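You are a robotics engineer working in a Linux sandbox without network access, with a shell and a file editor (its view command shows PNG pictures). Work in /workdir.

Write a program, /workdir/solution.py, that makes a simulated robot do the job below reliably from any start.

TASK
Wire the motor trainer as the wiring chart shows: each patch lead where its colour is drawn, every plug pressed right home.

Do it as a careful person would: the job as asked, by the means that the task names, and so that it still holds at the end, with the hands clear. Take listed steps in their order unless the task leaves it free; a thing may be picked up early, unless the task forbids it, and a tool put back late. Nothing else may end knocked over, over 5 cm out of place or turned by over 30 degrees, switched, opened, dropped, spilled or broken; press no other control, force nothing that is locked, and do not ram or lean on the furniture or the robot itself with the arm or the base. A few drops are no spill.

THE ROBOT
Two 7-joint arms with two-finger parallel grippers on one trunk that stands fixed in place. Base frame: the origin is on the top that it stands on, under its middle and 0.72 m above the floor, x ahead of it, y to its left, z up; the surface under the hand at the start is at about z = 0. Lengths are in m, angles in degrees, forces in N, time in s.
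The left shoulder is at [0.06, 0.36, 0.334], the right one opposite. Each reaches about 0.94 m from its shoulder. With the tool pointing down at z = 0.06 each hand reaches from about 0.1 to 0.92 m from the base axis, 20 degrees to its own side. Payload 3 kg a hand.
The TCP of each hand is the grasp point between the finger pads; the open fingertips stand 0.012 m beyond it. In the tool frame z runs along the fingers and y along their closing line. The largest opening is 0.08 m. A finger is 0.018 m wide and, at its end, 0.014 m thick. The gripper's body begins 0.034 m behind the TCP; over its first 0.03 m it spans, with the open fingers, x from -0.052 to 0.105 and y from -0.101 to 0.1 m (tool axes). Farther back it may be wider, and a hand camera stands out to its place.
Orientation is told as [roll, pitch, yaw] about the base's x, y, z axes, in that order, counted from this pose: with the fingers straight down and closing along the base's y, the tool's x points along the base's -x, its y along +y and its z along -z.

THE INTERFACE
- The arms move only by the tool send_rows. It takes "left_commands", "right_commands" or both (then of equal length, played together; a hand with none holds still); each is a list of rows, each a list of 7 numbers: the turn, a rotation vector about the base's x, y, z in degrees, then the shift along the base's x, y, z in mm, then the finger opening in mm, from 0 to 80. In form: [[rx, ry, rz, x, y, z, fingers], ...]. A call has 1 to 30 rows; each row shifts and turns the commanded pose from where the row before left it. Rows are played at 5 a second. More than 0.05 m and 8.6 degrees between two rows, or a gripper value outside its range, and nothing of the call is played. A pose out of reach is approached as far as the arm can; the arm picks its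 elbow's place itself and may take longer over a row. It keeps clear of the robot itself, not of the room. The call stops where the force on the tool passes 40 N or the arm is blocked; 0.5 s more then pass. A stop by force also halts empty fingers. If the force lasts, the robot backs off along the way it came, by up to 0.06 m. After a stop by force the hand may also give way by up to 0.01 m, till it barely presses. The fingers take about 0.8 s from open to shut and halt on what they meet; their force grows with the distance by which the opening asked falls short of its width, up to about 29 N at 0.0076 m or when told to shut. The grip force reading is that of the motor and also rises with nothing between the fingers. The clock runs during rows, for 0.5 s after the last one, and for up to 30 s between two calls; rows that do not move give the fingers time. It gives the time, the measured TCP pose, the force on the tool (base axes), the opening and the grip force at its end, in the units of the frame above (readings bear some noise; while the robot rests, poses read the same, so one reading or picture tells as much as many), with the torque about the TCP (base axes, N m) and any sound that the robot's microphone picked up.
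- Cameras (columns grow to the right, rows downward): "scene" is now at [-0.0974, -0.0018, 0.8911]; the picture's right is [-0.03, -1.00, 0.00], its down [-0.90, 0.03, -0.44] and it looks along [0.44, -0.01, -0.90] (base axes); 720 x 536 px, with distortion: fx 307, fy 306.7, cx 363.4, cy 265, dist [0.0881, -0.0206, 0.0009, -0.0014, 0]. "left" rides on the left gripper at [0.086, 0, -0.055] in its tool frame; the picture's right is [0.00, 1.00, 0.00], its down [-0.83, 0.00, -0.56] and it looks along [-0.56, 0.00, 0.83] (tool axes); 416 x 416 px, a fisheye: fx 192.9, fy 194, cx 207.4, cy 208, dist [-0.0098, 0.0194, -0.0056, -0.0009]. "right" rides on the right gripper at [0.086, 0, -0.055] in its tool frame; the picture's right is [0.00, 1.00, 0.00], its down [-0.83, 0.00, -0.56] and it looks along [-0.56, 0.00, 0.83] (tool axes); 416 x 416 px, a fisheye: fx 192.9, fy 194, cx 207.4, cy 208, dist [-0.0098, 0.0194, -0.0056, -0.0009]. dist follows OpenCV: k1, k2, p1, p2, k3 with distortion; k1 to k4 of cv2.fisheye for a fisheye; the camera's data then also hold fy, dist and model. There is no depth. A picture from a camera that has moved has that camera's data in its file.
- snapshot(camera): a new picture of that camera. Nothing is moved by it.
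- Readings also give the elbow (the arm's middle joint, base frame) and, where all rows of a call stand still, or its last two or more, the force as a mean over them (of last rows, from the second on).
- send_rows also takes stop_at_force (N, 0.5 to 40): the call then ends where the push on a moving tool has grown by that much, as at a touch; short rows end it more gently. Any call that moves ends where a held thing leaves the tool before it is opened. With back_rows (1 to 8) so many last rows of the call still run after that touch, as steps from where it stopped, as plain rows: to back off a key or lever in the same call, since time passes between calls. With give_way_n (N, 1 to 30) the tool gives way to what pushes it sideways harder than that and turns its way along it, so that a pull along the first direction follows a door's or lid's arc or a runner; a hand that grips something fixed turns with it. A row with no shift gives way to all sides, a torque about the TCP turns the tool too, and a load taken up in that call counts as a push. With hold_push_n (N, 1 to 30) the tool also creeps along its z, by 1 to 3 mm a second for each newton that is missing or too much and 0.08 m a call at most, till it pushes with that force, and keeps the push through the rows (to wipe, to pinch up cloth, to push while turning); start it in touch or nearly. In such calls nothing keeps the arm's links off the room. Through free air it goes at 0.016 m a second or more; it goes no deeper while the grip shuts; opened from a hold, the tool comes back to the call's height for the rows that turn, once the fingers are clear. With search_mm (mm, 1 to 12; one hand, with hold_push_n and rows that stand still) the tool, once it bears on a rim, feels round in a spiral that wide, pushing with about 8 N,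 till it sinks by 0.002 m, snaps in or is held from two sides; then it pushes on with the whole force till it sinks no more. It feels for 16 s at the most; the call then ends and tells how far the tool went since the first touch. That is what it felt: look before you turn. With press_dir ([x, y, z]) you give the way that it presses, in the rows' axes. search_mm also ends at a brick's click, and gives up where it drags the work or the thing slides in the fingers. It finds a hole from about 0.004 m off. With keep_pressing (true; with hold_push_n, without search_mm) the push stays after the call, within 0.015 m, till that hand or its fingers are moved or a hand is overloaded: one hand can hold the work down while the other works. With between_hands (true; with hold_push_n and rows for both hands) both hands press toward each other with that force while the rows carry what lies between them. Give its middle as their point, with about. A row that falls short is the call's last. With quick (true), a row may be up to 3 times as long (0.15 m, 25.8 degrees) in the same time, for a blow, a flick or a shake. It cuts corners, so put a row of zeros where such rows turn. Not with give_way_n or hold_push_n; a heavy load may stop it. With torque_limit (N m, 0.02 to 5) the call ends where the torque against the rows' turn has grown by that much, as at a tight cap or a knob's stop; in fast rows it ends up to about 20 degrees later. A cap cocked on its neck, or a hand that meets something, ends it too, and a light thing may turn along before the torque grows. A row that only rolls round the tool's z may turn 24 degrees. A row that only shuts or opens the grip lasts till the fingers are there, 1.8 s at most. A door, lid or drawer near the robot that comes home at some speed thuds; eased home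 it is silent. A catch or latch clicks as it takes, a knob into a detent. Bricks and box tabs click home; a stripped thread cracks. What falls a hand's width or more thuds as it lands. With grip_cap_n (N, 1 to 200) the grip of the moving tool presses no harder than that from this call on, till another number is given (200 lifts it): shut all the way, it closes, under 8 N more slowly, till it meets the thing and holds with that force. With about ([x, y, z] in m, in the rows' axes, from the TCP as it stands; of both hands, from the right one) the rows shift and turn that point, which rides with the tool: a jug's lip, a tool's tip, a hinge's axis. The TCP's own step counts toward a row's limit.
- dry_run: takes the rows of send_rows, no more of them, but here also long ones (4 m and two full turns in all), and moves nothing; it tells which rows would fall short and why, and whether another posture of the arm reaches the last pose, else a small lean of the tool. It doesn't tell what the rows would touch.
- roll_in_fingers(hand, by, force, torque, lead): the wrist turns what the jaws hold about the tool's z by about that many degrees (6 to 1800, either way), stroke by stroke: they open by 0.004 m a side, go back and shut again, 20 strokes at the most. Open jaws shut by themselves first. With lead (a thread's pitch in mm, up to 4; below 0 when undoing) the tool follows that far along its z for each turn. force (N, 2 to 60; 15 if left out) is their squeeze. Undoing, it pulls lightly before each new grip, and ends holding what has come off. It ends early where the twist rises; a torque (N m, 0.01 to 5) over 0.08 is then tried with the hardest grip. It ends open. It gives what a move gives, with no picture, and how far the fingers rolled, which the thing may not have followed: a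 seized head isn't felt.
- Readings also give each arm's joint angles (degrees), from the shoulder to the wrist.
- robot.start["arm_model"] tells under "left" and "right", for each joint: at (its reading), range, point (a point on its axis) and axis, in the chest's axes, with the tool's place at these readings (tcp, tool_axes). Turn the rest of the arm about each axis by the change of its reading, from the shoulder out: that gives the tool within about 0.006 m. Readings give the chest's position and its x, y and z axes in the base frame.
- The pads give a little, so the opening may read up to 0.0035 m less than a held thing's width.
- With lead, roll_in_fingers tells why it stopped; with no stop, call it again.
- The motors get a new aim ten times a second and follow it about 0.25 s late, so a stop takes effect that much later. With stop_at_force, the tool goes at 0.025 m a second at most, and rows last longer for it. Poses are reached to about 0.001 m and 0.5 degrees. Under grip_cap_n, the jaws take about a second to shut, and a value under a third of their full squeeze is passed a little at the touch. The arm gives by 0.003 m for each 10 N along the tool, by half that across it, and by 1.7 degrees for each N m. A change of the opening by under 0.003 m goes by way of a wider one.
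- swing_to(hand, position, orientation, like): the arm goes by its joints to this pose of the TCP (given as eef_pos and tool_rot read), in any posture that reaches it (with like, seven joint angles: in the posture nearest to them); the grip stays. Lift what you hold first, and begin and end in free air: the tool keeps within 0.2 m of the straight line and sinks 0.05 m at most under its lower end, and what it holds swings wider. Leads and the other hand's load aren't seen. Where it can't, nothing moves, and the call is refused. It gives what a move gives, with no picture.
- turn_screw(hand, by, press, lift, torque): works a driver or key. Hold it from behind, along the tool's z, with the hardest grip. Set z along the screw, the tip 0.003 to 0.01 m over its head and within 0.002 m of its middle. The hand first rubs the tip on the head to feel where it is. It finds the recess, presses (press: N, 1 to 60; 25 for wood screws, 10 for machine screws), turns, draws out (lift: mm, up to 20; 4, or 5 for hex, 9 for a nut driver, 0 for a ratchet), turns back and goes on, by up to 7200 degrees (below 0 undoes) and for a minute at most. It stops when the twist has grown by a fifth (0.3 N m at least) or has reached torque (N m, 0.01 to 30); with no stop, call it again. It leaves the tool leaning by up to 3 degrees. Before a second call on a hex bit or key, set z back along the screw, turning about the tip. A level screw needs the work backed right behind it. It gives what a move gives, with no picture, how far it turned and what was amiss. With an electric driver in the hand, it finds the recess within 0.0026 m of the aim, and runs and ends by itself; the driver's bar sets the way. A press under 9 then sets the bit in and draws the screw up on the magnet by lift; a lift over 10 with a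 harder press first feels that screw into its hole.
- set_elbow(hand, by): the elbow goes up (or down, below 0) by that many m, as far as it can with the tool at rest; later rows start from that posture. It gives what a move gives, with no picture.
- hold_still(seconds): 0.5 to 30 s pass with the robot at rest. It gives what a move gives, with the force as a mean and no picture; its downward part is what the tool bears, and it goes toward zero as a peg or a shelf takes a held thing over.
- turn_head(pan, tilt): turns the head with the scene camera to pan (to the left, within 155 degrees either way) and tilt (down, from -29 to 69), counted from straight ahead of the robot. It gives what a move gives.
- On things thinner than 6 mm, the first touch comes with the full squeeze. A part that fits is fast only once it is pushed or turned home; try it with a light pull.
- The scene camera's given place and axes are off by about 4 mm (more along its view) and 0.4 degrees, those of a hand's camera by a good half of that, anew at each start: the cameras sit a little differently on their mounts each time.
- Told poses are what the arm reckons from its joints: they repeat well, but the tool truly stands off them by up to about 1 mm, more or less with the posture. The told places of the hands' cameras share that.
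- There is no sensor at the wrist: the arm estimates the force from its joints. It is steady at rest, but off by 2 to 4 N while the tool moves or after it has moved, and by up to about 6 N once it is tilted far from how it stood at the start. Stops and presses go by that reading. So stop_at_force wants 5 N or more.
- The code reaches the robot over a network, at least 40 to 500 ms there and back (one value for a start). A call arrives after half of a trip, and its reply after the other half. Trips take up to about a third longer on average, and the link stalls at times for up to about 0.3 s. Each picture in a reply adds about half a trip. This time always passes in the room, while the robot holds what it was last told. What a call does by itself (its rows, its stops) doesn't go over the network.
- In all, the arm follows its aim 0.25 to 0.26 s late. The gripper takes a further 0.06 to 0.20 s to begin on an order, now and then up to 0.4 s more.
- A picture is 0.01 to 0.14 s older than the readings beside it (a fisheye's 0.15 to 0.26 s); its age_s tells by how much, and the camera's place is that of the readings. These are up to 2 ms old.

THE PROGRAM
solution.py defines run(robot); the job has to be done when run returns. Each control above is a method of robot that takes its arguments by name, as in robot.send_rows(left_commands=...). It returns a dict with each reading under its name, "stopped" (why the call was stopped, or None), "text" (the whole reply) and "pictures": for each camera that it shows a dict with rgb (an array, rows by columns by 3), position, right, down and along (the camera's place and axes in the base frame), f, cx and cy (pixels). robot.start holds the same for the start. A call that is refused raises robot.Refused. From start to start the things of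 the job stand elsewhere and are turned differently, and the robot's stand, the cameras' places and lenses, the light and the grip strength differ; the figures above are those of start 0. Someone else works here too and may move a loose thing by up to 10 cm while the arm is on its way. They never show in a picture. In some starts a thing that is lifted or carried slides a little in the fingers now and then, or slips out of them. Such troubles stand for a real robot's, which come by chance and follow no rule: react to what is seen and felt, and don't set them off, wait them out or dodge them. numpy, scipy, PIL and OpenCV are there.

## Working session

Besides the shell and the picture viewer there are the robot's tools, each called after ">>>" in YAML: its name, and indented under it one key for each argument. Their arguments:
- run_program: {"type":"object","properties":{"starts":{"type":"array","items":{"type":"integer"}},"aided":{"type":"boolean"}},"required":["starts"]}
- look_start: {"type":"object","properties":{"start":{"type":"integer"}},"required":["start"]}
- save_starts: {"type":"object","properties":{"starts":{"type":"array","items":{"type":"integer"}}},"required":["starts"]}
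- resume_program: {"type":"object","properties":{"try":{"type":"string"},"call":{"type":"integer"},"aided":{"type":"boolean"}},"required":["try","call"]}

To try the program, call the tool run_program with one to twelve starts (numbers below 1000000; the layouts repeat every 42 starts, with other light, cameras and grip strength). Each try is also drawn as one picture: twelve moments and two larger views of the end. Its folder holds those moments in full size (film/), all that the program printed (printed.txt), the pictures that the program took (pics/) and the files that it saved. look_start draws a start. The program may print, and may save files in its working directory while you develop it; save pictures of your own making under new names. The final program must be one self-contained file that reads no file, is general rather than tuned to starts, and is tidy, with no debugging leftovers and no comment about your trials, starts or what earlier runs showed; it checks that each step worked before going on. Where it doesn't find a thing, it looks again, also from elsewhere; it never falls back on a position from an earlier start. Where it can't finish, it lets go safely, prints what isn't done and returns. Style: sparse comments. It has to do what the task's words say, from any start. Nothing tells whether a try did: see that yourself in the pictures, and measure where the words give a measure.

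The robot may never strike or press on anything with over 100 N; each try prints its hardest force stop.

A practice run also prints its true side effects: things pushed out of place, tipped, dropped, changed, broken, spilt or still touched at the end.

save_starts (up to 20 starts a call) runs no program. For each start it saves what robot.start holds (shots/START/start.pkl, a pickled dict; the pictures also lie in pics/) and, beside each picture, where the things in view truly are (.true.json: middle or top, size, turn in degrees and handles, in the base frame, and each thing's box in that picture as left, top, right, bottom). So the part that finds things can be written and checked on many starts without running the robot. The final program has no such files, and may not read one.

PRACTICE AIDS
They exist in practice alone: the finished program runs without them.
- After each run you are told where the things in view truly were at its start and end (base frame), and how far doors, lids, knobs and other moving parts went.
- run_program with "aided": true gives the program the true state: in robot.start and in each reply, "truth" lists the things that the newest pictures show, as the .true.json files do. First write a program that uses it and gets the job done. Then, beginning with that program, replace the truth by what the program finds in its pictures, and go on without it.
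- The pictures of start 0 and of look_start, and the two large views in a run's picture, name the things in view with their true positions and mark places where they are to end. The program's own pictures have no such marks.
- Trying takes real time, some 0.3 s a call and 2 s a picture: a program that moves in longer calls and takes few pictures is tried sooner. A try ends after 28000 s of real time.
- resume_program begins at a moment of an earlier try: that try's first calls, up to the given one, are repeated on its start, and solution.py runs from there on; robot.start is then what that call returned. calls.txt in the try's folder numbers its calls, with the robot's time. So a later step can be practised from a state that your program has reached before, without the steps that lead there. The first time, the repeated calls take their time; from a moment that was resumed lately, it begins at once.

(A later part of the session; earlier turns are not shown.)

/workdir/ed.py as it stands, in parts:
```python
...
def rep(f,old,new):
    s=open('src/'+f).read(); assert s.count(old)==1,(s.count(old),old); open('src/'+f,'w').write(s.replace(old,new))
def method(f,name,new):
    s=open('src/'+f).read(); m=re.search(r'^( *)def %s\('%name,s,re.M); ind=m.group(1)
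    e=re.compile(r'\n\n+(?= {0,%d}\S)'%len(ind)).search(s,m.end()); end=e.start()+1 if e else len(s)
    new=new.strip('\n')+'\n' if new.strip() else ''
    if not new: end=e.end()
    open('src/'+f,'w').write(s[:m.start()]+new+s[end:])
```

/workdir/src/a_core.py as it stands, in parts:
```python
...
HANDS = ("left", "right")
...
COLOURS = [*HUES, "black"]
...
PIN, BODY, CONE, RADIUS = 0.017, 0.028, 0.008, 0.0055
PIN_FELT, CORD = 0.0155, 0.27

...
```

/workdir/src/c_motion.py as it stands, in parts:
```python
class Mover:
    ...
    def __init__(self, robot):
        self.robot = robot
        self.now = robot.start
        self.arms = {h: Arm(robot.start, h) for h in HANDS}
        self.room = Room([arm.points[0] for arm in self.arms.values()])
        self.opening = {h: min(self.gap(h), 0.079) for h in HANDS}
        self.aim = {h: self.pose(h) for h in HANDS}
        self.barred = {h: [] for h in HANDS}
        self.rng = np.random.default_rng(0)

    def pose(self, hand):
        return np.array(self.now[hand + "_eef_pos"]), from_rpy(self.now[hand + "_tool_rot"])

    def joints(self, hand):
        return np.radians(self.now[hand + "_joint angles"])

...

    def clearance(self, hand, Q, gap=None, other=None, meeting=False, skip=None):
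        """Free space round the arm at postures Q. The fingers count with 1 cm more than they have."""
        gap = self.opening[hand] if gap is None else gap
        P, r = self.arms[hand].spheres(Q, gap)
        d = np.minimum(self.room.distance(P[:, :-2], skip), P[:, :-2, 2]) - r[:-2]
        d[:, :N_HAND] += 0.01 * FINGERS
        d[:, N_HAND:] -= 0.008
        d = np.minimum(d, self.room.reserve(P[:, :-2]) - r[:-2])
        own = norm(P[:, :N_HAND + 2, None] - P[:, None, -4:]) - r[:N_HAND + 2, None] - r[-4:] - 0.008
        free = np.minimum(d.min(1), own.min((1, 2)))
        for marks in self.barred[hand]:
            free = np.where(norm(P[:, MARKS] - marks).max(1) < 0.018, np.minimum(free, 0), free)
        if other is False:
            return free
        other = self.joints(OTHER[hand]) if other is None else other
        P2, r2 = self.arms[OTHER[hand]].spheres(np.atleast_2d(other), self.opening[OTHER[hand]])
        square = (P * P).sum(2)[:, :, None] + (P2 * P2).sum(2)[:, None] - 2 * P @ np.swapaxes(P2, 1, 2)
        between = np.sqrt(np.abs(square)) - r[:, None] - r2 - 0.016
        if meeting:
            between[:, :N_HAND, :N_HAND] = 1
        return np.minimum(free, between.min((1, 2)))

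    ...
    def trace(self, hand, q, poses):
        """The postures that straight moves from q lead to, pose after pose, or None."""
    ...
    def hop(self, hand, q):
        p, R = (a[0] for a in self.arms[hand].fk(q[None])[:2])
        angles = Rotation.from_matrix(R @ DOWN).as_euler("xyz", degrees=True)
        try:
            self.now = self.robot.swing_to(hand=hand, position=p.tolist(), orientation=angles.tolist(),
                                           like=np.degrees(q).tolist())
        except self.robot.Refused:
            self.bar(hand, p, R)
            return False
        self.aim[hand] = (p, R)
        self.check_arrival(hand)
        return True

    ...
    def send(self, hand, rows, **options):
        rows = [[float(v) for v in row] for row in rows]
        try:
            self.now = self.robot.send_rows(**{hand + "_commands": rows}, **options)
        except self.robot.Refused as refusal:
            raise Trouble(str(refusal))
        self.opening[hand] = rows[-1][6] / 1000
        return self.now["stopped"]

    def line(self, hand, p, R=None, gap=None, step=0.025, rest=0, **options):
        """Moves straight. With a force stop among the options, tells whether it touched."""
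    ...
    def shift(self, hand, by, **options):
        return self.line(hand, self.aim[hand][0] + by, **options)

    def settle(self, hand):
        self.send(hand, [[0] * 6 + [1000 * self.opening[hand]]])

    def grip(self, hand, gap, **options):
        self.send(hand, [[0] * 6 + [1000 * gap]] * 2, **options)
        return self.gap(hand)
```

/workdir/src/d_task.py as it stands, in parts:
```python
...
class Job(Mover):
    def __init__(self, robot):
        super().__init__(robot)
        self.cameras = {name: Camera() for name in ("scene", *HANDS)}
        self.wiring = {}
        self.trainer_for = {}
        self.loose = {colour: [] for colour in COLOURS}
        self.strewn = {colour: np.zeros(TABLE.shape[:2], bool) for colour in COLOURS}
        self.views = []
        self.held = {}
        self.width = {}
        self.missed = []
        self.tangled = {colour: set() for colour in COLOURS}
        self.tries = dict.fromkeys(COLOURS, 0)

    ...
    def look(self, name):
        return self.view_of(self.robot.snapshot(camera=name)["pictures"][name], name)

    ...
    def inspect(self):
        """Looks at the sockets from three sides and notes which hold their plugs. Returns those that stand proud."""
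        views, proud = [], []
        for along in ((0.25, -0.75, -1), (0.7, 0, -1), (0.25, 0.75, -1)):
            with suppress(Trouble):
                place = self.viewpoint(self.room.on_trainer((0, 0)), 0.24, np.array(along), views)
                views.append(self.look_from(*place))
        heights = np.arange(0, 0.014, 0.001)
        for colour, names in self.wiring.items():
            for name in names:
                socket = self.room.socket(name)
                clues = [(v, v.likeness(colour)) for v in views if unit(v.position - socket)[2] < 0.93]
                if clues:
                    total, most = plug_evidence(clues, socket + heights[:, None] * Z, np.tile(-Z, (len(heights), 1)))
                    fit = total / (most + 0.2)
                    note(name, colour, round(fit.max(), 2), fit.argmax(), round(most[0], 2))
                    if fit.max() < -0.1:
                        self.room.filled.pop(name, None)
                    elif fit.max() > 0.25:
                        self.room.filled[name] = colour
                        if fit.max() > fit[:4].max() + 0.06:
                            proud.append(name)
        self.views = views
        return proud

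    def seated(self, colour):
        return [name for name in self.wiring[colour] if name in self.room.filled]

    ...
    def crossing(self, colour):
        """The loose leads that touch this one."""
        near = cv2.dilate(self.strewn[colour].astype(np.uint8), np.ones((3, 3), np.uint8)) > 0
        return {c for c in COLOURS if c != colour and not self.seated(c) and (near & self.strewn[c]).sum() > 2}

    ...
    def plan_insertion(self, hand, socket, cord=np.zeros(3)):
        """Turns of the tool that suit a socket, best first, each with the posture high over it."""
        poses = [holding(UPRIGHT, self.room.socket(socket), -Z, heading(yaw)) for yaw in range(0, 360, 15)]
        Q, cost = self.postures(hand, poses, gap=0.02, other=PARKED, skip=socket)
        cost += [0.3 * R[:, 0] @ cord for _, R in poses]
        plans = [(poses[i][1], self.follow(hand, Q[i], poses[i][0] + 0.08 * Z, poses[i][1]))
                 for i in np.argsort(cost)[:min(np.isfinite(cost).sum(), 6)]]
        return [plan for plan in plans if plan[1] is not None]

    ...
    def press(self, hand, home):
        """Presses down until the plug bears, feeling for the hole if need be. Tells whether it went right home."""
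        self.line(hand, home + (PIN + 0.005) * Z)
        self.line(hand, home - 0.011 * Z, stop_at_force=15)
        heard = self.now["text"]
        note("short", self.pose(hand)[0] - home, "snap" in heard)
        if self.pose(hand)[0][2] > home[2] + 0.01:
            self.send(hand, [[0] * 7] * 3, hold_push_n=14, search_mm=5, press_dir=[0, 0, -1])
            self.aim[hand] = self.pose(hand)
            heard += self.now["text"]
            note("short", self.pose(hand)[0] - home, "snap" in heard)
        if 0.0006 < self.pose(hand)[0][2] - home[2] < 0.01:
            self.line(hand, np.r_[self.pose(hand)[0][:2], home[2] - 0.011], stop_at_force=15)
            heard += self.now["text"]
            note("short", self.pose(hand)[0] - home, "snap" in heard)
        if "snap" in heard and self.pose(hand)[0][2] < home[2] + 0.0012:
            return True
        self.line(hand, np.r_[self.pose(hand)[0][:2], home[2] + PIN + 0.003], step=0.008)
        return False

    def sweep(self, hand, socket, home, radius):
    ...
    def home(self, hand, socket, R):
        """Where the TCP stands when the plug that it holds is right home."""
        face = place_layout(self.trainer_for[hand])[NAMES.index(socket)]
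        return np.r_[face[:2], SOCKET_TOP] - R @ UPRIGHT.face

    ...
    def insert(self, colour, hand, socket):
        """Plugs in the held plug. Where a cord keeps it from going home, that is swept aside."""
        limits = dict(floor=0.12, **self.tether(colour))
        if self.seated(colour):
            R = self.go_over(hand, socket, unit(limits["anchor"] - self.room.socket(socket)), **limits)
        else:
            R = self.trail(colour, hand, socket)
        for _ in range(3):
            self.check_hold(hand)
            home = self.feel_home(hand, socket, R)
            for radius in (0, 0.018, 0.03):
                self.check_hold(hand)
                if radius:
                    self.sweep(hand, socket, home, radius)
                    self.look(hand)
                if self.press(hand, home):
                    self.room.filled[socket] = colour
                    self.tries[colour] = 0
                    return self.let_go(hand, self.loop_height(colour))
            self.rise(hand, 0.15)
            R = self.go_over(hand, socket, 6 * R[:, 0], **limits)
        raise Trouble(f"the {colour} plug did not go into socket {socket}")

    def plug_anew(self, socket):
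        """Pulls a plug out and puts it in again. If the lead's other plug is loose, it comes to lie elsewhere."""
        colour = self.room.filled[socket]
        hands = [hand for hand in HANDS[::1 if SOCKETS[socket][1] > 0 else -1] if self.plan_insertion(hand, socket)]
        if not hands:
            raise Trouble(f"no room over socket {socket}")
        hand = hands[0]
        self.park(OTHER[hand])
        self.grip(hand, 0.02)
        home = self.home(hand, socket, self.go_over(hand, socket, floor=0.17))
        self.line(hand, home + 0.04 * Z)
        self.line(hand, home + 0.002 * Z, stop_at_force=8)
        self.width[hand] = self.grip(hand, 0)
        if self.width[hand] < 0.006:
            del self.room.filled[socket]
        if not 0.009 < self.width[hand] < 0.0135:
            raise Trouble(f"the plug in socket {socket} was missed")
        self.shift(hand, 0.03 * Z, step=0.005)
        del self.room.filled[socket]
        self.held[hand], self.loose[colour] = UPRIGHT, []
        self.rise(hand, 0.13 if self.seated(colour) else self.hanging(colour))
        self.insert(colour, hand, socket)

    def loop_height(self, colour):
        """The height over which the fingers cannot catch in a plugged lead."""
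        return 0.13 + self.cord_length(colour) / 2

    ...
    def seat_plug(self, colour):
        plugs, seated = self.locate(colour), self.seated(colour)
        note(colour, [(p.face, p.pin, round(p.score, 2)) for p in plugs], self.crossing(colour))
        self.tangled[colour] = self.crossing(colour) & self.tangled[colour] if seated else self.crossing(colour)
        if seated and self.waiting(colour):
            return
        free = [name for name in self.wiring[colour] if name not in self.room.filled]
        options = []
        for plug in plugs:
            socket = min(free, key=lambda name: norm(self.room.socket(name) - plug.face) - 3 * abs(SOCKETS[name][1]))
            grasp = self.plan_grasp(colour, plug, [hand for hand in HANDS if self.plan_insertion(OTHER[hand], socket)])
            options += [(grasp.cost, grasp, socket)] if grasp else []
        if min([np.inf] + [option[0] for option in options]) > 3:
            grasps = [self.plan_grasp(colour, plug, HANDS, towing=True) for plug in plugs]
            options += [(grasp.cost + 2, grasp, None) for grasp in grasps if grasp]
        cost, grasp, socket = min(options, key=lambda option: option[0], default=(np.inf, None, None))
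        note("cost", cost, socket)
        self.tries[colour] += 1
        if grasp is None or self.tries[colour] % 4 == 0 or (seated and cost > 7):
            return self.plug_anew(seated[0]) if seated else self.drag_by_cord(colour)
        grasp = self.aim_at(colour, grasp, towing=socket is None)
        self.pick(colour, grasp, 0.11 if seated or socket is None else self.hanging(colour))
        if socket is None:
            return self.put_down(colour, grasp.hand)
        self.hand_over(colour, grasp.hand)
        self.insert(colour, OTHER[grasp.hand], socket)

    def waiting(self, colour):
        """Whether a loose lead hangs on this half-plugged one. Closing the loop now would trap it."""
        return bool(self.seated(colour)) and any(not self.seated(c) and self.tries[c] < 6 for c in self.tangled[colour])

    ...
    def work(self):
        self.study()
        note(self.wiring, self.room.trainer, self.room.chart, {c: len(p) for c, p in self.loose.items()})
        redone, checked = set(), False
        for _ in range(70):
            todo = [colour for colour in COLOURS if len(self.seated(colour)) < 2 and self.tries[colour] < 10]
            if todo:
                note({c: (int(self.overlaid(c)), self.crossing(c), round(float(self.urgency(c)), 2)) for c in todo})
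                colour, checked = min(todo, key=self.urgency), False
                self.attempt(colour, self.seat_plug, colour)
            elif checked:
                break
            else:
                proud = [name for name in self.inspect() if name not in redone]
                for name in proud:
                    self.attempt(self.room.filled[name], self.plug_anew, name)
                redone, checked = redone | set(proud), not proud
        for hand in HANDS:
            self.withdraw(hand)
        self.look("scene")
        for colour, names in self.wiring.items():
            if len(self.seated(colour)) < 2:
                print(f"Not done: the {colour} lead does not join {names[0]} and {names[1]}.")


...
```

```bash
cd /workdir && cat src/b_vision.py
```

```text
def ramp(x, low, high):
    return np.clip((x - low) / (high - low), 0, 1)


def climb(score, x, spread, rounds=12, n=120):
    """Maximises a score that takes many guesses at once."""
    rng = np.random.default_rng(1)
    x, spread = np.array(x, float), np.array(spread, float)
    shape, best = np.diag(spread), x
    for _ in range(rounds):
        guesses = x + rng.normal(size=(n, len(x))) @ shape
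        guesses[0], guesses[1] = x, best
        values = score(guesses)
        top = guesses[np.argsort(-values)[:n // 8]]
        best, value = top[0], values.max()
        steps = top - x
        cover = 0.3 * shape.T @ shape + 0.7 * steps.T @ steps / len(top) + np.diag(0.01 * spread + 1e-9) ** 2
        x, shape = top.mean(0), np.linalg.cholesky(cover).T
    return best, value


def box_depth(origin, rays, low, high):
    """How far rays go until they enter a box, and through which pair of faces."""
    rays = np.where(np.abs(rays) < 1e-6, 1e-6, rays)
    a, b = (np.asarray(low) - origin) / rays, (np.asarray(high) - origin) / rays
    enter, leave = np.minimum(a, b), np.maximum(a, b).min(-1)
    depth = enter.max(-1)
    return np.where((depth < leave) & (depth > 0), depth, np.inf), enter.argmax(-1)


class Camera:
    """What is learnt about one camera: how it sits on its mount and what it shows as white."""

    def __init__(self):
        self.mount = np.zeros(6)
        self.white = np.ones(3)
        self.grid = None


class View:
    """A picture with its geometry. `robot` holds the spheres of the arms when it was taken."""

    def __init__(self, picture, camera, robot):
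        self.picture, self.camera, self.robot = picture, camera, robot
        self.rgb = picture["rgb"].astype(np.float32)
        self.fisheye = picture.get("model") == "fisheye"
        self.f = np.array([picture["f"], picture.get("fy", picture["f"])])
        self.centre = np.array([picture["cx"], picture["cy"]])
        self.dist = np.array(picture.get("dist", [0] * 5), float)
        self.maps, self.depth, self.dark, self.printed = {}, None, None, None
        self.place(camera.mount)

    def place(self, mount):
        axes = np.array([self.picture[k] for k in ("right", "down", "along")])
        self.position = self.picture["position"] + mount[:3] @ axes
        self.axes = Rotation.from_rotvec(mount[3:]).as_matrix().T @ axes
        return self

    def bend(self, q):
        d = self.dist
        if self.fisheye:
            r = norm(q[..., :2]) + 1e-12
            t = np.arctan2(r, q[..., 2])
            s = t * t
            return q[..., :2] * (t * (1 + s * (d[0] + s * (d[1] + s * (d[2] + s * d[3])))) / r)[..., None]
        a, b = np.moveaxis(q[..., :2] / np.maximum(q[..., 2:], 1e-3), -1, 0)
        s = a * a + b * b
        m = np.minimum(s, 3)
        k = 1 + m * (d[0] + m * (d[1] + m * d[4]))
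        return np.stack([a * k + 2 * d[2] * a * b + d[3] * (s + 2 * a * a),
                         b * k + 2 * d[3] * a * b + d[2] * (s + 2 * b * b)], -1)

    def project(self, P):
        return self.bend((P - self.position) @ self.axes.T) * self.f + self.centre

    def local_rays(self, uv):
        want = (np.asarray(uv, float) - self.centre) / self.f
        guess = want
        for _ in range(6):
            r = norm(guess)[..., None] + 1e-12
            q = np.concatenate([guess * np.sin(r) / r, np.cos(r)] if self.fisheye else [guess, 1 + 0 * r], -1)
            guess = guess + want - self.bend(q)
        return unit(q)

    def rays(self, uv):
        return self.local_rays(uv) @ self.axes

    def read(self, image, P):
        uv = np.clip(self.project(P), -5, 2000).astype(np.float32)
        flat = uv.reshape(-1, 2)
        padded = np.resize(flat, (len(flat) // 256 + 1, 256, 2))
        values = cv2.remap(image, padded[..., 0], padded[..., 1], cv2.INTER_LINEAR)
        return values.reshape(-1, *image.shape[2:])[:len(flat)].reshape(*uv.shape[:-1], *image.shape[2:])

    def blot(self, image, centres, radii, values):
        """Paints balls into an image."""
        ring = np.radians(np.arange(0, 360, 20))
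        for centre, radius, value in zip(*np.broadcast_arrays(np.arange(len(centres)), radii, values)):
            way = centres[centre] - self.position
            away = norm(way)
            if away > 1.1 * radius and way @ self.axes[2] > away * (0.05 if self.fisheye else 0.3):
                a, b = frame(way, self.axes[0] + 0.3 * self.axes[1]).T[:2]
                rim = np.cos(ring)[:, None] * a + np.sin(ring)[:, None] * b
                rim = centres[centre] + rim * radius / np.sqrt(1 - (radius / away) ** 2)
                outline = np.clip(self.project(rim), -3000, 3000).round().astype(np.int32)
                cv2.fillConvexPoly(image, outline, float(value))

    def survey(self, room):
        """Works out for each pixel how far off the known things are, and where they are dark or printed."""
        height, width = self.rgb.shape[:2]
        if self.camera.grid is None:
            pixels = np.stack(np.meshgrid(np.arange(width), np.arange(height)), -1)
            self.camera.grid = self.local_rays(pixels).astype(np.float32)
        rays = self.camera.grid[::2, ::2] @ self.axes
        board, dark = np.full(rays.shape[:2], np.inf), np.zeros(rays.shape[:2], bool)
        if room.chart is not None:
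            foot, axes = room.chart_frame()
            half = CHART_WIDTH / 2
            board = box_depth((self.position - foot) @ axes, rays @ axes,
                              (0.008, -half, -0.02), (CHART_HEIGHT, half, -0.003))[0]
        depth = np.minimum(board, 9)
        if room.trainer is not None:
            origin, local = room.in_trainer_frame(self.position), rays @ turn(Z, room.trainer[2])
            low, high = TRAINER_HALF * [-1, -1, 0], TRAINER_HALF
            depth = np.minimum(depth, box_depth(origin, local, low, high)[0])
            reach, face = box_depth(origin, local, low - 0.0015, high + 0.0015)
            dark = np.isfinite(reach) & (face != 2)
        self.depth, self.dark, self.printed = (
            cv2.resize(a.astype(np.float32), (width, height), interpolation=cv2.INTER_NEAREST)
            for a in (depth, dark, board == depth))
        if room.trainer is not None:
            self.blot(self.dark, room.on_trainer(LAYOUT), 0.0075, 1)
        centres, radii = self.robot
        away = norm(centres - self.position)
        order = np.argsort(-away)
        self.blot(self.depth, centres[order], radii[order], away[order])
        self.dark[self.depth < cv2.resize(depth, (width, height), interpolation=cv2.INTER_NEAREST) - 0.001] = 1
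        if self.fisheye:
            self.depth[self.camera.grid[..., 2] < 0.49] = 0
        self.maps = {}
        return self

    def sees(self, P, slack=0.002):
        return self.read(self.depth, P) > norm(P - self.position) - slack

    def shade(self):
        if "shade" not in self.maps:
            rgb = self.rgb / self.camera.white.astype(np.float32)
            value = rgb.max(2)
            a, b = rgb[..., 0] - (rgb[..., 1] + rgb[..., 2]) / 2, 0.866 * (rgb[..., 1] - rgb[..., 2])
            bright = np.percentile(value[self.depth > 0][::7], 85)
            self.maps["shade"] = np.degrees(np.arctan2(b, a)), np.hypot(a, b) / (value + 8), value / bright
        return self.maps["shade"]

    def likeness(self, colour):
        """From -1 to 1: how much each pixel has that colour. 0 where the picture cannot tell."""
        if colour not in self.maps:
            hue, saturation, value = self.shade()
            if colour == "black":
                ground = cv2.morphologyEx(value, cv2.MORPH_CLOSE, np.ones((29, 29), np.uint8)) + 0.01
                like = ramp(value / np.minimum(ground, 0.75), 0.8, 0.42) * ramp(saturation, 0.4, 0.26)
                like = np.minimum(like, 1 - 0.5 * self.dark)
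            else:
                centre, full = HUES[colour]
                off = (hue - centre + 180) % 360 - 180
                below, above = {"red": (25, 11), "orange": (11, 12), "yellow": (13, 25)}.get(colour, (25, 25))
                like = ramp(off, -below - 3, 3 - below) * ramp(off, above + 3, above - 3)
                like *= ramp(saturation, 0.22 if colour == "blue" else 0.1, 0.9 * full) * ramp(value, 0.12, 0.22)
            self.maps[colour] = (2 * like - 1).astype(np.float32)
        return self.maps[colour]


def flat_grid(xs, ys, z):
    return np.stack(np.meshgrid(xs, ys, [z], indexing="ij"), -1)[:, :, 0]


def place_layout(pose):
    return np.c_[LAYOUT, np.zeros(len(LAYOUT))] @ turn(Z, pose[2]).T + [pose[0], pose[1], RING_TOP]


def find_trainer(view):
    """The pose (x, y, yaw) at which the twelve sockets fall on dark spots, or None."""
    step, pad = 0.002, 70
    xs, ys = np.arange(0.1, 0.68, step), np.arange(-0.35, 0.38, step)
    grey = np.log(view.read(view.rgb, flat_grid(xs, ys, RING_TOP)).max(2) + 10)
    spots = cv2.morphologyEx(grey, cv2.MORPH_BLACKHAT, np.ones((13, 13), np.uint8))
    spots = cv2.GaussianBlur(spots, (0, 0), 2.0) - cv2.GaussianBlur(spots, (0, 0), 5.0)
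    spots = np.pad(np.sqrt(np.clip(spots, 0, 0.25)), pad)
    best, pose = 2.6, None
    for yaw in np.arange(-36, 36.1, 1.5):
        offsets = np.round(place_layout((0, 0, yaw))[:, :2] / step).astype(int) + pad
        total = sum(spots[i:i + len(xs), j:j + len(ys)] for i, j in offsets)
        i, j = np.unravel_index(total.argmax(), total.shape)
        if total[i, j] > best:
            best, pose = total[i, j], np.array([xs[i], ys[j], yaw])
    return pose


def find_socket(view, near):
    """The middle of the dark ring next to `near`, or None if it is not seen whole."""
    steps = np.arange(-30, 31) * 0.0004
    patch = flat_grid(steps, steps, 0)
    radius, grey = norm(patch), view.rgb.max(2)
    for turns in range(5):
        values = view.read(grey, near + patch)
        light = np.percentile(values, 80) + 1
        weight = np.maximum(ramp(values, 0.8 * light, 0.5 * light), (radius < 0.004) * (turns > 1))
        weight = weight * (radius < (0.011 if turns < 2 else 0.0083)) + 1e-9
        near = near + (patch * weight[..., None]).sum((0, 1)) / weight.sum()
    whole = 6.3 < np.sqrt(weight.sum() * 0.16 / np.pi) < 7.6 and view.sees(near + patch[::10, ::10] * 0.6, 0.02).all()
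    return near if whole else None


def calibrate(views, trainer):
    """Finds the mount of the views' camera and the trainer's pose. Returns the pose, or None."""
    camera = views[0].camera
    x = np.r_[camera.mount, trainer]
    for _ in range(2):
        seen = []
        for view in views:
            view.place(x[:6])
            found = [(i, find_socket(view, P)) for i, P in enumerate(place_layout(x[6:]))]
            seen += [(view, [i for i, P in found if P is not None],
                      view.project(np.reshape([P for _, P in found if P is not None], (-1, 3))))]
        if sum(len(which) >= 5 for _, which, _ in seen) < min(3, len(views)):
            return None

        def errors(x):
            sockets = place_layout(x[6:])
            pixels = [(view.place(x[:6]).project(sockets[which]) - uv).ravel() for view, which, uv in seen]
            return np.concatenate(pixels + [0.3 * x[:3] / 0.004, 0.3 * x[3:6] / 0.008])

        fit = least_squares(errors, x, loss="soft_l1", f_scale=0.3, x_scale=[0.001] * 8 + [0.3])
        x = fit.x
    if np.median(np.abs(fit.fun)) > 0.6:
        return None
    camera.mount = x[:6]
    for view in views:
        view.place(camera.mount)
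    return x[6:]


def learn_white(view, room):
    face = room.on_trainer(flat_grid(np.linspace(-0.07, 0.05, 20), np.linspace(-0.1, 0.1, 20), 0)[..., :2])
    white = np.median(view.read(view.rgb, face).reshape(-1, 3), 0) + 1
    view.camera.white = white / white.mean()


def chart_dots(poses):
    """The twelve dots for each chart pose (x, y, yaw)."""
    up = CHART_MIDDLE + CHART_SCALE * LAYOUT[:, 0]
    lean, yaw = np.radians(CHART_LEAN), np.radians(poses[:, 2:])
    back, left = up * np.sin(lean), CHART_SCALE * LAYOUT[:, 1]
    return np.stack([poses[:, :1] + back * np.cos(yaw) - left * np.sin(yaw),
                     poses[:, 1:2] + back * np.sin(yaw) + left * np.cos(yaw), up * np.cos(lean) + 0 * yaw], -1)


def find_chart(view):
    """The pose at which the chart's dots fall on spots of ink, or None."""
    size = 0.0085 * view.f[0] / norm(view.position - [0.55, 0, 0.14])
    ink = -np.log((view.rgb / view.camera.white).min(2) + 20).astype(np.float32)
    spots = cv2.GaussianBlur(ink, (0, 0), 0.7 * size) - cv2.GaussianBlur(ink, (0, 0), 1.6 * size)
    spots = np.sqrt(np.clip(spots, 0, 0.25))

    def score(poses):
        return view.read(spots, chart_dots(poses)).mean(1)

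    poses = np.stack(np.meshgrid(np.arange(0.38, 0.64, 0.007), np.arange(-0.2, 0.3, 0.007),
                                 np.arange(-36, 37, 4.0)), -1).reshape(-1, 3)
    starts = poses[np.argsort(-score(poses))[:3]]
    pose, value = max((climb(score, start, (0.004, 0.004, 2)) for start in starts), key=lambda fit: fit[1])
    return pose if value > 0.28 else None


def read_chart(view, pose):
    """The two sockets of each colour, or None if the dots are not plain to see."""
    dots = chart_dots(pose[None])[0]
    around = np.array([(0, 0, 0), (0, 1, 0), (0, -1, 0), (0.5, 0, 0.87), (-0.5, 0, -0.87)]) * 0.002
    likeness = np.array([view.read(view.likeness(c), dots[:, None] + around).mean(1) for c in COLOURS])
    slots, chosen = linear_sum_assignment(-np.repeat(likeness, 2, 0))
    if (likeness[slots // 2, chosen] <= likeness.max(0)[chosen] - 1e-6).any() or likeness.max(0).min() < -0.4:
        return None
    return {colour: [NAMES[j] for j in chosen[2 * i:2 * i + 2]] for i, colour in enumerate(COLOURS)}


def plug_outline():
    """Points on a plug's outline: along, across, rim bulge, outward (across, along), weight."""
    rows = [(a, s * RADIUS, 0, s, 0, 0.46 / 12) for a in np.linspace(-0.002, 0.002 - BODY, 6) for s in (-1, 1)]
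    for angle in np.radians([30, 55, 125, 150]):
        rows += [(0, RADIUS * np.cos(angle), RADIUS * np.sin(angle), 0.5 * np.cos(angle), 1, 0.34 / 4)]
    rows += [(-BODY - a, s * 0.003, 0, s, 0, 0.2 / 4) for a in (0.0045, 0.007) for s in (-1, 1)]
    return np.array(rows).T


OUTLINE = plug_outline()


def plug_evidence(clues, F, U, blur=0.0):
    """How well plugs with faces F and pins along U fit the clues (pairs of a view and a likeness).

    Gives the sum of the evidence and the most that it could be for what is in sight.
    """
    along, across, bulge, out_across, out_along, weight = (a[:, None] for a in OUTLINE)
    spine = F[:, None] + along * U[:, None]
    total, most = 0, 0
    for view, like in clues:
        sight = spine - view.position
        pixel = norm(sight)[..., None] / view.f[0]
        sight = unit(sight)
        side = unit(np.cross(U[:, None], sight))
        ahead = np.cross(sight, side)
        end_on = np.abs((sight * U[:, None]).sum(2, keepdims=True))
        edge = spine + across * side + bulge * end_on * ahead
        step = np.maximum(blur, np.clip(1.3 * pixel, 0.0009, 0.003)) * (out_across * side + out_along * ahead)
        core = spine + 0.4 * across * side - 0.002 * out_along * ahead
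        inner, outer, core = view.read(like, np.stack([edge - step, edge + step, core]))
        seen = view.sees(edge) * weight[:, 0] * np.minimum(0.0014 / pixel[..., 0], 1)
        total = total + (seen * (0.4 * (inner - outer) + 0.3 * core - 0.1 - 0.5 * end_on[..., 0] ** 8)).sum(1)
        most = most + seen.sum(1)
    return total, most


def cord_evidence(clues, F, U):
    """From -1 to 1: whether a cord leaves the rear end rather than the pin."""
    total, most = 0, 1e-6
    for view, like in clues:
        side = unit(np.cross(U, F - view.position))[:, None]
        for along, sign in ((-0.040, 1), (-0.046, 1), (0.012, -1), (0.021, -1)):
            P = (F + along * U)[:, None] + side * np.linspace(-1, 1, 5)[:, None] * (0.003 if sign > 0 else 0.002)
            seen = view.sees(P[:, 2])
            total, most = total + sign * seen * view.read(like, P).max(1), most + seen
    return total / most


def tilted(u, angles):
    """Directions turned from u sideways and upward by small angles (radians)."""
    up, side = frame(u, Z if abs(u[2]) < 0.9 else X).T[:2]
    return unit(u + angles[:, :1] * side + angles[:, 1:] * up)


class Plug:
    def __init__(self, face, pin, score=0.0):
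        self.face, self.pin, self.score = face, pin, score

    def at(self, along):
        return self.face + np.multiply.outer(along, self.pin)

    @property
    def middle(self):
        return self.at(-BODY / 2)


def resting(room, F, U):
    """Favours plugs that lie on the table or the trainer, and forbids plugs inside them."""
    ends = F[:, None] + np.array([PIN, 0, -BODY])[:, None] * U[:, None]
    over = np.minimum(ends[..., 2], room.trainer_distance(ends))
    over = over - np.array([0.002, RADIUS, RADIUS]) * np.sqrt(1.0001 - U[:, 2:] ** 2)
    lowest = over.min(1)
    return np.minimum(lowest, 0) * 60 - 0.1 * ramp(lowest, 0, 0.008) - 0.1 * ramp(np.abs(U[:, 2]), 0, 0.5)


def fit_plug(clues, plug, room):
    def unpack(x):
        U = tilted(plug.pin, x[:, 3:])
        return plug.middle + x[:, :3] + U * BODY / 2, U

    def score(x, blur):
        return plug_evidence(clues, *unpack(x), blur)[0] + resting(room, *unpack(x))

    x, _ = climb(lambda x: score(x, 0.002), np.zeros(5), [0.002] * 3 + [0.15] * 2, 5, 80)
    x, _ = climb(lambda x: score(x, 0), x, [0.001] * 3 + [0.08] * 2, 7, 80)
    F, U = unpack(x[None])
    total, most = plug_evidence(clues, F, U)
    score = total / np.maximum(most + 0.1, 0.8) + resting(room, F, U) + 0.15 * (cord_evidence(clues, F, U) - 0.7)
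    return Plug(F[0], U[0], float(score[0]))


def thick_spots(clues, room, within, heights):
    """Points at these heights where the colour is as thick as a plug's body."""
    seeds = []
    for view, like in clues:
        row, column = np.nonzero((like > 0.3) & (view.depth > 0.07))
        rays = view.camera.grid[row, column] @ view.axes
        rays = rays[rays[:, 2] < -0.15]
        P = view.position + rays[:, None] * ((heights - view.position[2]) / rays[:, 2:])[..., None]
        seeds.append(P[view.sees(P)])
    P = np.concatenate(seeds)
    P = P[np.unique(np.round(P / 0.003), axis=0, return_index=True)[1]]
    P = P[within(P) & (room.distance(P) > 0.002)]
    ring = np.exp(2j * np.pi * np.arange(8) / 8)
    star = np.r_[0, 0.003 * ring[::2], 0.012 * ring][:, None]
    total, most = np.zeros(len(P)), 0.3 if len(heights) < 3 else 1.0
    for view, like in clues:
        side = unit(np.cross(P - view.position, view.axes[1]))
        up = unit(np.cross(P - view.position, side))
        values = view.read(like, P[:, None] + star.real * side[:, None] + star.imag * up[:, None])
        seen = view.sees(P)
        total, most = total + seen * (values[:, :5].mean(1) - np.maximum(values[:, 5:].mean(1) + 0.3, 0)), most + seen
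    thick, picked = total / most, []
    while len(picked) < 40 and len(P) and thick.max() > 0.1:
        picked.append(P[thick.argmax()])
        thick[norm(P - picked[-1]) < 0.007] = -9
    return picked


def find_plugs(views, colour, room, within, count=2, known=()):
    """Loose plugs of a colour other than the known ones. `within` tells for points whether to look there."""
    clues = [(view, np.minimum(view.likeness(colour), 1 - view.printed)) for view in views]

    def explain(plug):
        for view, like in clues:
            blank = np.zeros_like(like)
            view.blot(blank, plug.at(np.linspace(-0.003, -BODY, 8)), 0.0065, 1)
            like[blank > 0] = np.minimum(like[blank > 0], 0)

    for plug in known:
        explain(plug)
    level = [turn(Z, yaw) @ X for yaw in range(0, 360, 12)]
    steep = [turn(Z, yaw) @ turn(Y, dip) @ X for dip, step in ((0, 20), (30, 24), (-30, 24), (60, 45))
             for yaw in range(0, 360, step)] + [-Z]
    searches = [(np.array([RADIUS, SOCKET_TOP + RADIUS]), level, 0.55)]
    if len(views) > 1:
        searches.append((np.arange(0.008, 0.12, 0.004), steep, 0.45))
    plugs = []
    for heights, ways, enough in searches:
        spots = thick_spots(clues, room, within, heights) if len(plugs) < count else []
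        if not spots:
            continue
        U = np.tile(ways, (len(spots) * 3, 1))
        F = np.repeat(spots * 3, len(ways), 0) + U * np.repeat([0.009, 0.014, 0.019], len(U) // 3)[:, None]
        total, most = plug_evidence(clues, F, U, 0.0025)
        value = total / (most + 0.3) + np.maximum(resting(room, F, U), -0.25) + 0.1 * cord_evidence(clues, F, U)
        middles, fits = F - U * BODY / 2, []
        while len(fits) < 2 * count + 2 and value.max() > 0.15:
            i = value.argmax()
            fits.append(fit_plug(clues, Plug(F[i], U[i]), room))
            for middle, pin in ((middles[i], U[i]), (fits[-1].middle, fits[-1].pin)):
                value[(norm(middles - middle) < 0.012) & (U @ pin > -0.3)] = -9
        for plug in sorted(fits, key=lambda p: -p.score):
            total, most = plug_evidence(clues, plug.face[None], plug.pin[None])
            if len(plugs) < count and min(plug.score, total[0] / (most[0] + 1e-6) + 0.1) > enough:
                plugs.append(plug)
                explain(plug)
    return plugs


def find_cord(views, colour, room, rng):
    """Straight pieces of cord that lie on the table or the trainer, as stand-ins for plugs."""
    P = flat_grid(np.arange(0.1, 0.62, 0.002), np.arange(-0.42, 0.48, 0.002), 0.002).reshape(-1, 3)
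    P[room.trainer_distance(P) < 0, 2] += SOCKET_TOP
    seen = np.array([view.sees(P) for view in views])
    likeness = np.array([view.read(np.minimum(view.likeness(colour), -view.printed + 1), P) for view in views])
    P = P[(seen.sum(0) > 1) & (np.where(seen, likeness, 1).min(0) > 0.05)]
    pieces = []
    for point in rng.permutation(P)[:200]:
        near = P[norm(P - point) < 0.013]
        middle = near.mean(0)
        if len(near) > 10 and len(pieces) < 24 and all(norm(middle - piece.at(0.012)) > 0.012 for piece in pieces):
            sizes, axes = np.linalg.eigh(np.cov(near.T))
            if sizes[1] < 0.002 ** 2 and sizes[2] > 0.006 ** 2:
                pieces += [Plug(middle + 0.0025 * Z - 0.012 * way, way) for way in (axes[:, 2], -axes[:, 2])]
    return pieces
```

```bash
cd /workdir && cat dev.py off.py ed.py lg.py tr.sh
```

```text
class Spy:
    """Development only: logs every call."""
    def __init__(self, robot):
        self.r = robot; self.start = robot.start; self.Refused = robot.Refused
        self.log = []; self.last = robot.start; self.n = 0; self.job = None; self.states = {}
        self.out = open('trace.txt', 'w')
        import time; self.time = time; self.t0 = time.time()
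    def note(self, *a):
        with np.printoptions(precision=4, suppress=True, linewidth=300, legacy='1.25'):
            print('[%d %.0fs %.0fr]' % (self.n, self.last.get('clock', 0), self.time.time() - self.t0), *a, file=self.out); self.out.flush()
    def keep(self):
        import pickle, zlib
        def plain(v):
            if isinstance(v, (Plug, Room, Arm, Camera)): return ('@', type(v).__name__, {k: plain(x) for k, x in v.__dict__.items() if k != 'grid'})
            if isinstance(v, dict): return {k: plain(x) for k, x in v.items() if k not in ('pictures', 'truth')}
            if isinstance(v, list): return [plain(x) for x in v]
            return v
        self.states[self.n] = zlib.compress(pickle.dumps({k: plain(v) for k, v in self.job.__dict__.items() if k not in ('robot', 'views')}))
    def __getattr__(self, name):
        def call(**k):
            import sys
            f = sys._getframe(1); names = []
            while f and f.f_code.co_name not in ('run', 'work'): names.append(f.f_code.co_name); f = f.f_back
            tag = '>'.join(n for n in names[::-1] if n not in ('seat_plug', 'look', 'send', 'look_from', 'shift', '_seat', 'wire', 'attempt', '_study', 'hop'))
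            try: r = getattr(self.r, name)(**k)
            except self.Refused as e:
                self.keep(); self.note('REFUSED', name, tag, str(e)[:300], k if name == 'swing_to' else ''); raise
            self.n += 1
            if name == 'snapshot':
                self.keep()
                self.log.append((tag, k['camera'], dict(pictures=r['pictures'], n=self.n)))
                self.note('snap', len(self.log) - 1, k['camera'], tag)
            else:
                self.last = r
                h = k.get('hand') or ('left' if 'left_commands' in k else 'right')
                heard = [l for l in r['text'].split('\n') if 'heard' in l]
                self.note('   ', tag, h[0], r[h + '_eef_pos'], [round(a) for a in r[h + '_tool_rot']], 'F', r[h + '_ft_force'], 'gap', r[h + '_finger_gap'], *heard, (r['stopped'] or '')[:90], *[l[:200] for l in r['text'].split('\n') if 'short' in l or 'reach' in l])
            return r
        return call
    def save(self):
        import pickle
        self.keep()
        pickle.dump(self.log, open('log.pkl', 'wb')); pickle.dump(self.states, open('states.pkl', 'wb'))


def revive(blob):
    import pickle, zlib
    def back(v):
        if isinstance(v, tuple) and len(v) == 3 and isinstance(v[0], str) and v[0] == '@':
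            o = globals()[v[1]].__new__(globals()[v[1]]); o.__dict__.update(back(v[2]))
            if v[1] == 'Camera': o.grid = None
            return o
        if isinstance(v, dict): return {k: back(x) for k, x in v.items()}
        if isinstance(v, list): return [back(x) for x in v]
        return v
    d = back(pickle.loads(zlib.decompress(blob)))
    class R: start = dict(d['now'], arm_model=None)
    job = Job.__new__(Job)
    real = Mover.__init__; Mover.__init__ = lambda s, r: None
    Job.__init__(job, None); Mover.__init__ = real
    job.barred = {h: [] for h in HANDS}; job.__dict__.update(d); job.views = []
    return job


RESUME = None
LIMIT = 999
CLOSE = False
FORCE = None
class Stop(BaseException): pass
_study0 = Job.study
def _study(self):
    _study0(self)
    if CLOSE:
        for a in COLOURS:
            for b in self.crossing(a):
                if a < b:
                    near = cv2.dilate(self.strewn[a].astype(np.uint8), np.ones((5, 5), np.uint8)) > 0
                    with suppress(Trouble, ValueError):
                        note('CROSS', a, b, TABLE[near & self.strewn[b]].mean(0))
                        self.look_from(*self.viewpoint(TABLE[near & self.strewn[b]].mean(0), away=0.13))
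Job.study = _study
_seat0 = Job.seat_plug
def _seat(self, *a, **k):
    global LIMIT, FORCE
    LIMIT -= 1
    if LIMIT < 0: raise Stop()
    if isinstance(self.robot, Spy): self.robot.keep(); note('=====', *a)
    if FORCE:
        f, FORCE = FORCE, None
        return f(self)
    return _seat0(self, *a, **k)
Job.seat_plug = _seat
_trouble = Trouble.__init__
def _tr(self, *a):
    _trouble(self, *a)
    if 'SPY' in globals(): SPY.note('TROUBLE', *a); SPY.states.setdefault(SPY.n, None) or SPY.keep()
Trouble.__init__ = _tr
def run(robot):
    global note, SPY
    SPY = spy = Spy(robot); note = spy.note
    try:
        if RESUME:
            import base64
            spy.job = job = revive(base64.b64decode(RESUME[1])); job.robot = spy; spy.n = RESUME[0]
            job.study = lambda: None
            job.study = type('S', (), {'__call__': lambda s: job.__dict__.pop('study')})()
        else: spy.job = job = Job(spy)
        job.work()
    except Stop: pass
    except Exception:
        import traceback; spy.note(traceback.format_exc()); print(traceback.format_exc()[-300:])
    spy.save()
# offline access to a logged run: from off import *; job,view=at('runs/X',snap_index)
import pickle,numpy as np
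exec(''.join(open('/workdir/'+f).read() for f in ('src/a_core.py','src/b_vision.py','src/c_motion.py','src/d_task.py','dev.py')))
note=lambda *a:print(*a)
np.set_printoptions(precision=4,suppress=True,linewidth=200,legacy='1.25')
_c={}
def load(run):
    if run not in _c: _c[run]=pickle.load(open(run+'/log.pkl','rb')),pickle.load(open(run+'/states.pkl','rb'))
    return _c[run]
def state(run,n):
    j=revive(load(run)[1][n]); j.robot=None; return j
def at(run,i):
    t,c,r=load(run)[0][i]; j=state(run,r['n']); return j,j.view_of(r['pictures'][c],c)
_st=state
def state(run,n):
    j=_st(run,n)
    j.__dict__.setdefault('barred',{h:[] for h in HANDS})
    return j
# helper: replace a whole method / text in src files
import re
def rep(f,old,new):
    s=open('src/'+f).read(); assert s.count(old)==1,(s.count(old),old); open('src/'+f,'w').write(s.replace(old,new))
def method(f,name,new):
    s=open('src/'+f).read(); m=re.search(r'^( *)def %s\('%name,s,re.M); ind=m.group(1)
    e=re.compile(r'\n\n+(?= {0,%d}\S)'%len(ind)).search(s,m.end()); end=e.start()+1 if e else len(s)
    new=new.strip('\n')+'\n' if new.strip() else ''
    if not new: end=e.end()
    open('src/'+f,'w').write(s[:m.start()]+new+s[end:])
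# lg.py "run:n1,n2.. run2:n.." ncols scale : first snapshot at or after each call number
import sys,pickle,numpy as np
from grid import *
ims=[];lb=[]
for part in sys.argv[1].split():
    run,ns=part.split(':'); L=pickle.load(open('runs/'+run.replace('_','_start')+'/log.pkl','rb'))
    for n in ns.split(','):
        t,c,r=next((l for l in L if l[2]['n']>=int(n)),L[-1])[:3]; im=r['pictures'][c]['rgb'][...,::-1]
        if c=='scene': im=cv2.resize(im[60:340,220:500],(416,416),interpolation=cv2.INTER_CUBIC)
        ims.append(im); lb.append(f"{run} {r['n']} {t} {c[0]}")
grid(ims,int(sys.argv[2]) if len(sys.argv)>2 else 4,'v/a.png',float(sys.argv[3]) if len(sys.argv)>3 else 1,lb)
#!/bin/sh
# tr.sh RUN from to : compact trace
awk -v a=${2:-0} -v b=${3:-99999} '{n=substr($1,2)+0; if (substr($1,1,1)!="[" || (n>=a && n<=b)) print}' $1/trace.txt | grep -v -e 'settle' -e '>park>' -e '^  ' -e "^\[[^]]*\] {" | sed -e 's/ [0-9]*r\]/]/' -e 's/    */ /g' -e 's/array//g' -e 's/stopped in row.*hand): //' | cut -c1-${4:-170}
```

```bash
cd /workdir && grep -h -o "heard[^F]*" runs/021*/trace.txt | cut -c1-60 | sort | uniq -c | sort -rn | head; cat > e.py <<'EOF'
from ed import *
rep('a_core.py','PIN_FELT, CORD = 0.0155, 0.27','PIN_FELT, CORD = 0.016, 0.27')
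rep('c_motion.py','''        self.barred = {h: [] for h in HANDS}
''','''        self.barred = {h: [] for h in HANDS}
        self.popped = False
''')
rep('c_motion.py','''    def clearance(self''','''    def take_in(self, reply):
        self.now = reply
        self.popped |= any("heard" in line and "pop" in line for line in reply["text"].splitlines())

    def clearance(self''')
rep('c_motion.py','''            self.now = self.robot.swing_to(hand=hand, position=p.tolist(), orientation=angles.tolist(),
                                           like=np.degrees(q).tolist())''','''            self.take_in(self.robot.swing_to(hand=hand, position=p.tolist(), orientation=angles.tolist(),
                                             like=np.degrees(q).tolist()))''')
rep('c_motion.py','''            self.now = self.robot.send_rows(**{hand + "_commands": rows}, **options)''','''            self.take_in(self.robot.send_rows(**{hand + "_commands": rows}, **options))''')
method('c_motion.py','rise','''
    def way_is_free(self, hand, by, **around):
        """Whether the arm can make a straight move without coming nearer to things than is safe."""
        p, R = self.aim[hand]
        path = self.trace(hand, self.joints(hand), [(p + t * by, R) for t in (0.3, 0.6, 1)])
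        if path is None:
            return False
        free = self.clearance(hand, path, **around)
        return free.min() > min(free[0] - 0.002, 0.008)

    def rise(self, hand, height):
        """Goes straight up to a height, or as near to it as the arm can."""
        for by in np.arange(height - self.aim[hand][0][2], 0.005, -0.04):
            if self.way_is_free(hand, by * Z):
                self.shift(hand, by * Z, step=0.03)
                return
''')
rep('d_task.py','''        self.tangled = {colour: set() for colour in COLOURS}
''','''        self.touched = {colour: set() for colour in COLOURS}
        self.tangled = {colour: set() for colour in COLOURS}
''')
rep('d_task.py','''        self.tangled[colour] = self.crossing(colour) & self.tangled[colour] if seated else self.crossing(colour)
        if seated and self.waiting(colour):
            return
''','''        if not seated:
            self.touched[colour] = self.crossing(colour)
        self.tangled[colour] = self.crossing(colour) & self.touched[colour] if seated else set()
        if self.waiting(colour):
            return
''')
rep('d_task.py','np.ones((3, 3), np.uint8)) > 0\n        return {c','np.ones((7, 7), np.uint8)) > 0\n        return {c')
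rep('d_task.py','cost += [0.3 * R[:, 0] @ cord for _, R in poses]','cost += [1.5 * R[:, 0] @ cord for _, R in poses]')
rep('d_task.py','socket, 6 * R[:, 0], **limits)','socket, R[:, 0], **limits)')
rep('d_task.py','''                    return self.let_go(hand, self.loop_height(colour))''','''                    return self.let_go(hand, self.loop_height(colour), aside=0.03 * R[:, 0])''')
method('d_task.py','let_go','''
    def let_go(self, hand, height, aside=np.zeros(3)):
        self.held.pop(hand, None)
        self.aim[hand] = self.pose(hand)
        self.grip(hand, 0.02)
        self.shift(hand, 0.025 * Z)
        if aside.any() and self.way_is_free(hand, 0.035 * Z + aside):
            self.shift(hand, 0.035 * Z + aside)
        self.rise(hand, height)
        self.settle(hand)
        self.views = [self.look(hand)]
''')
rep('d_task.py','''        heights = np.arange(0, 0.014, 0.001)
''','''        heights, self.popped = np.arange(0, 0.014, 0.001), False
''')
rep('d_task.py','''            todo = [colour for colour in COLOURS if len(self.seated(colour)) < 2 and self.tries[colour] < 10]
''','''            if self.popped:
                self.inspect()
            todo = [colour for colour in COLOURS if len(self.seated(colour)) < 2 and self.tries[colour] < 10]
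''')
rep('d_task.py','''        self.line(hand, np.r_[self.pose(hand)[0][:2], home[2] + PIN + 0.003], step=0.008)
        return False
''','''        self.pull(hand, np.r_[self.pose(hand)[0][:2], home[2] + PIN + 0.003])
        return False

    def pull(self, hand, p):
        """Draws the held plug out of its socket; the pop that this makes is no cause for alarm."""
        popped = self.popped
        self.line(hand, p, step=0.006)
        self.popped = popped
''')
rep('d_task.py','''        self.shift(hand, 0.03 * Z, step=0.005)
''','''        self.pull(hand, self.pose(hand)[0] + 0.03 * Z)
''')
EOF
python3 e.py && sed -i 's/job.barred = {h: \[\] for h in HANDS};/job.barred = {h: [] for h in HANDS}; job.popped = False;/' dev.py && ./build.sh && echo "CLOSE=True" >> solution.py && cp -r src src_v25
```

```text
     21 heard: snap stopped in row 2 (right hand): the force on the 
     13 heard: snap stopped in row 2 (left hand): the force on the t
      4 heard: snap stopped in row 3 (left hand): it sank and bears 
      3 heard: thud 
      2 heard: snap stopped in row 1 (right hand): the force on the 
      2 heard: snap stopped in row 1 (left hand): the force on the t
      1 heard: pop, pop 
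      1 heard: pop 
```

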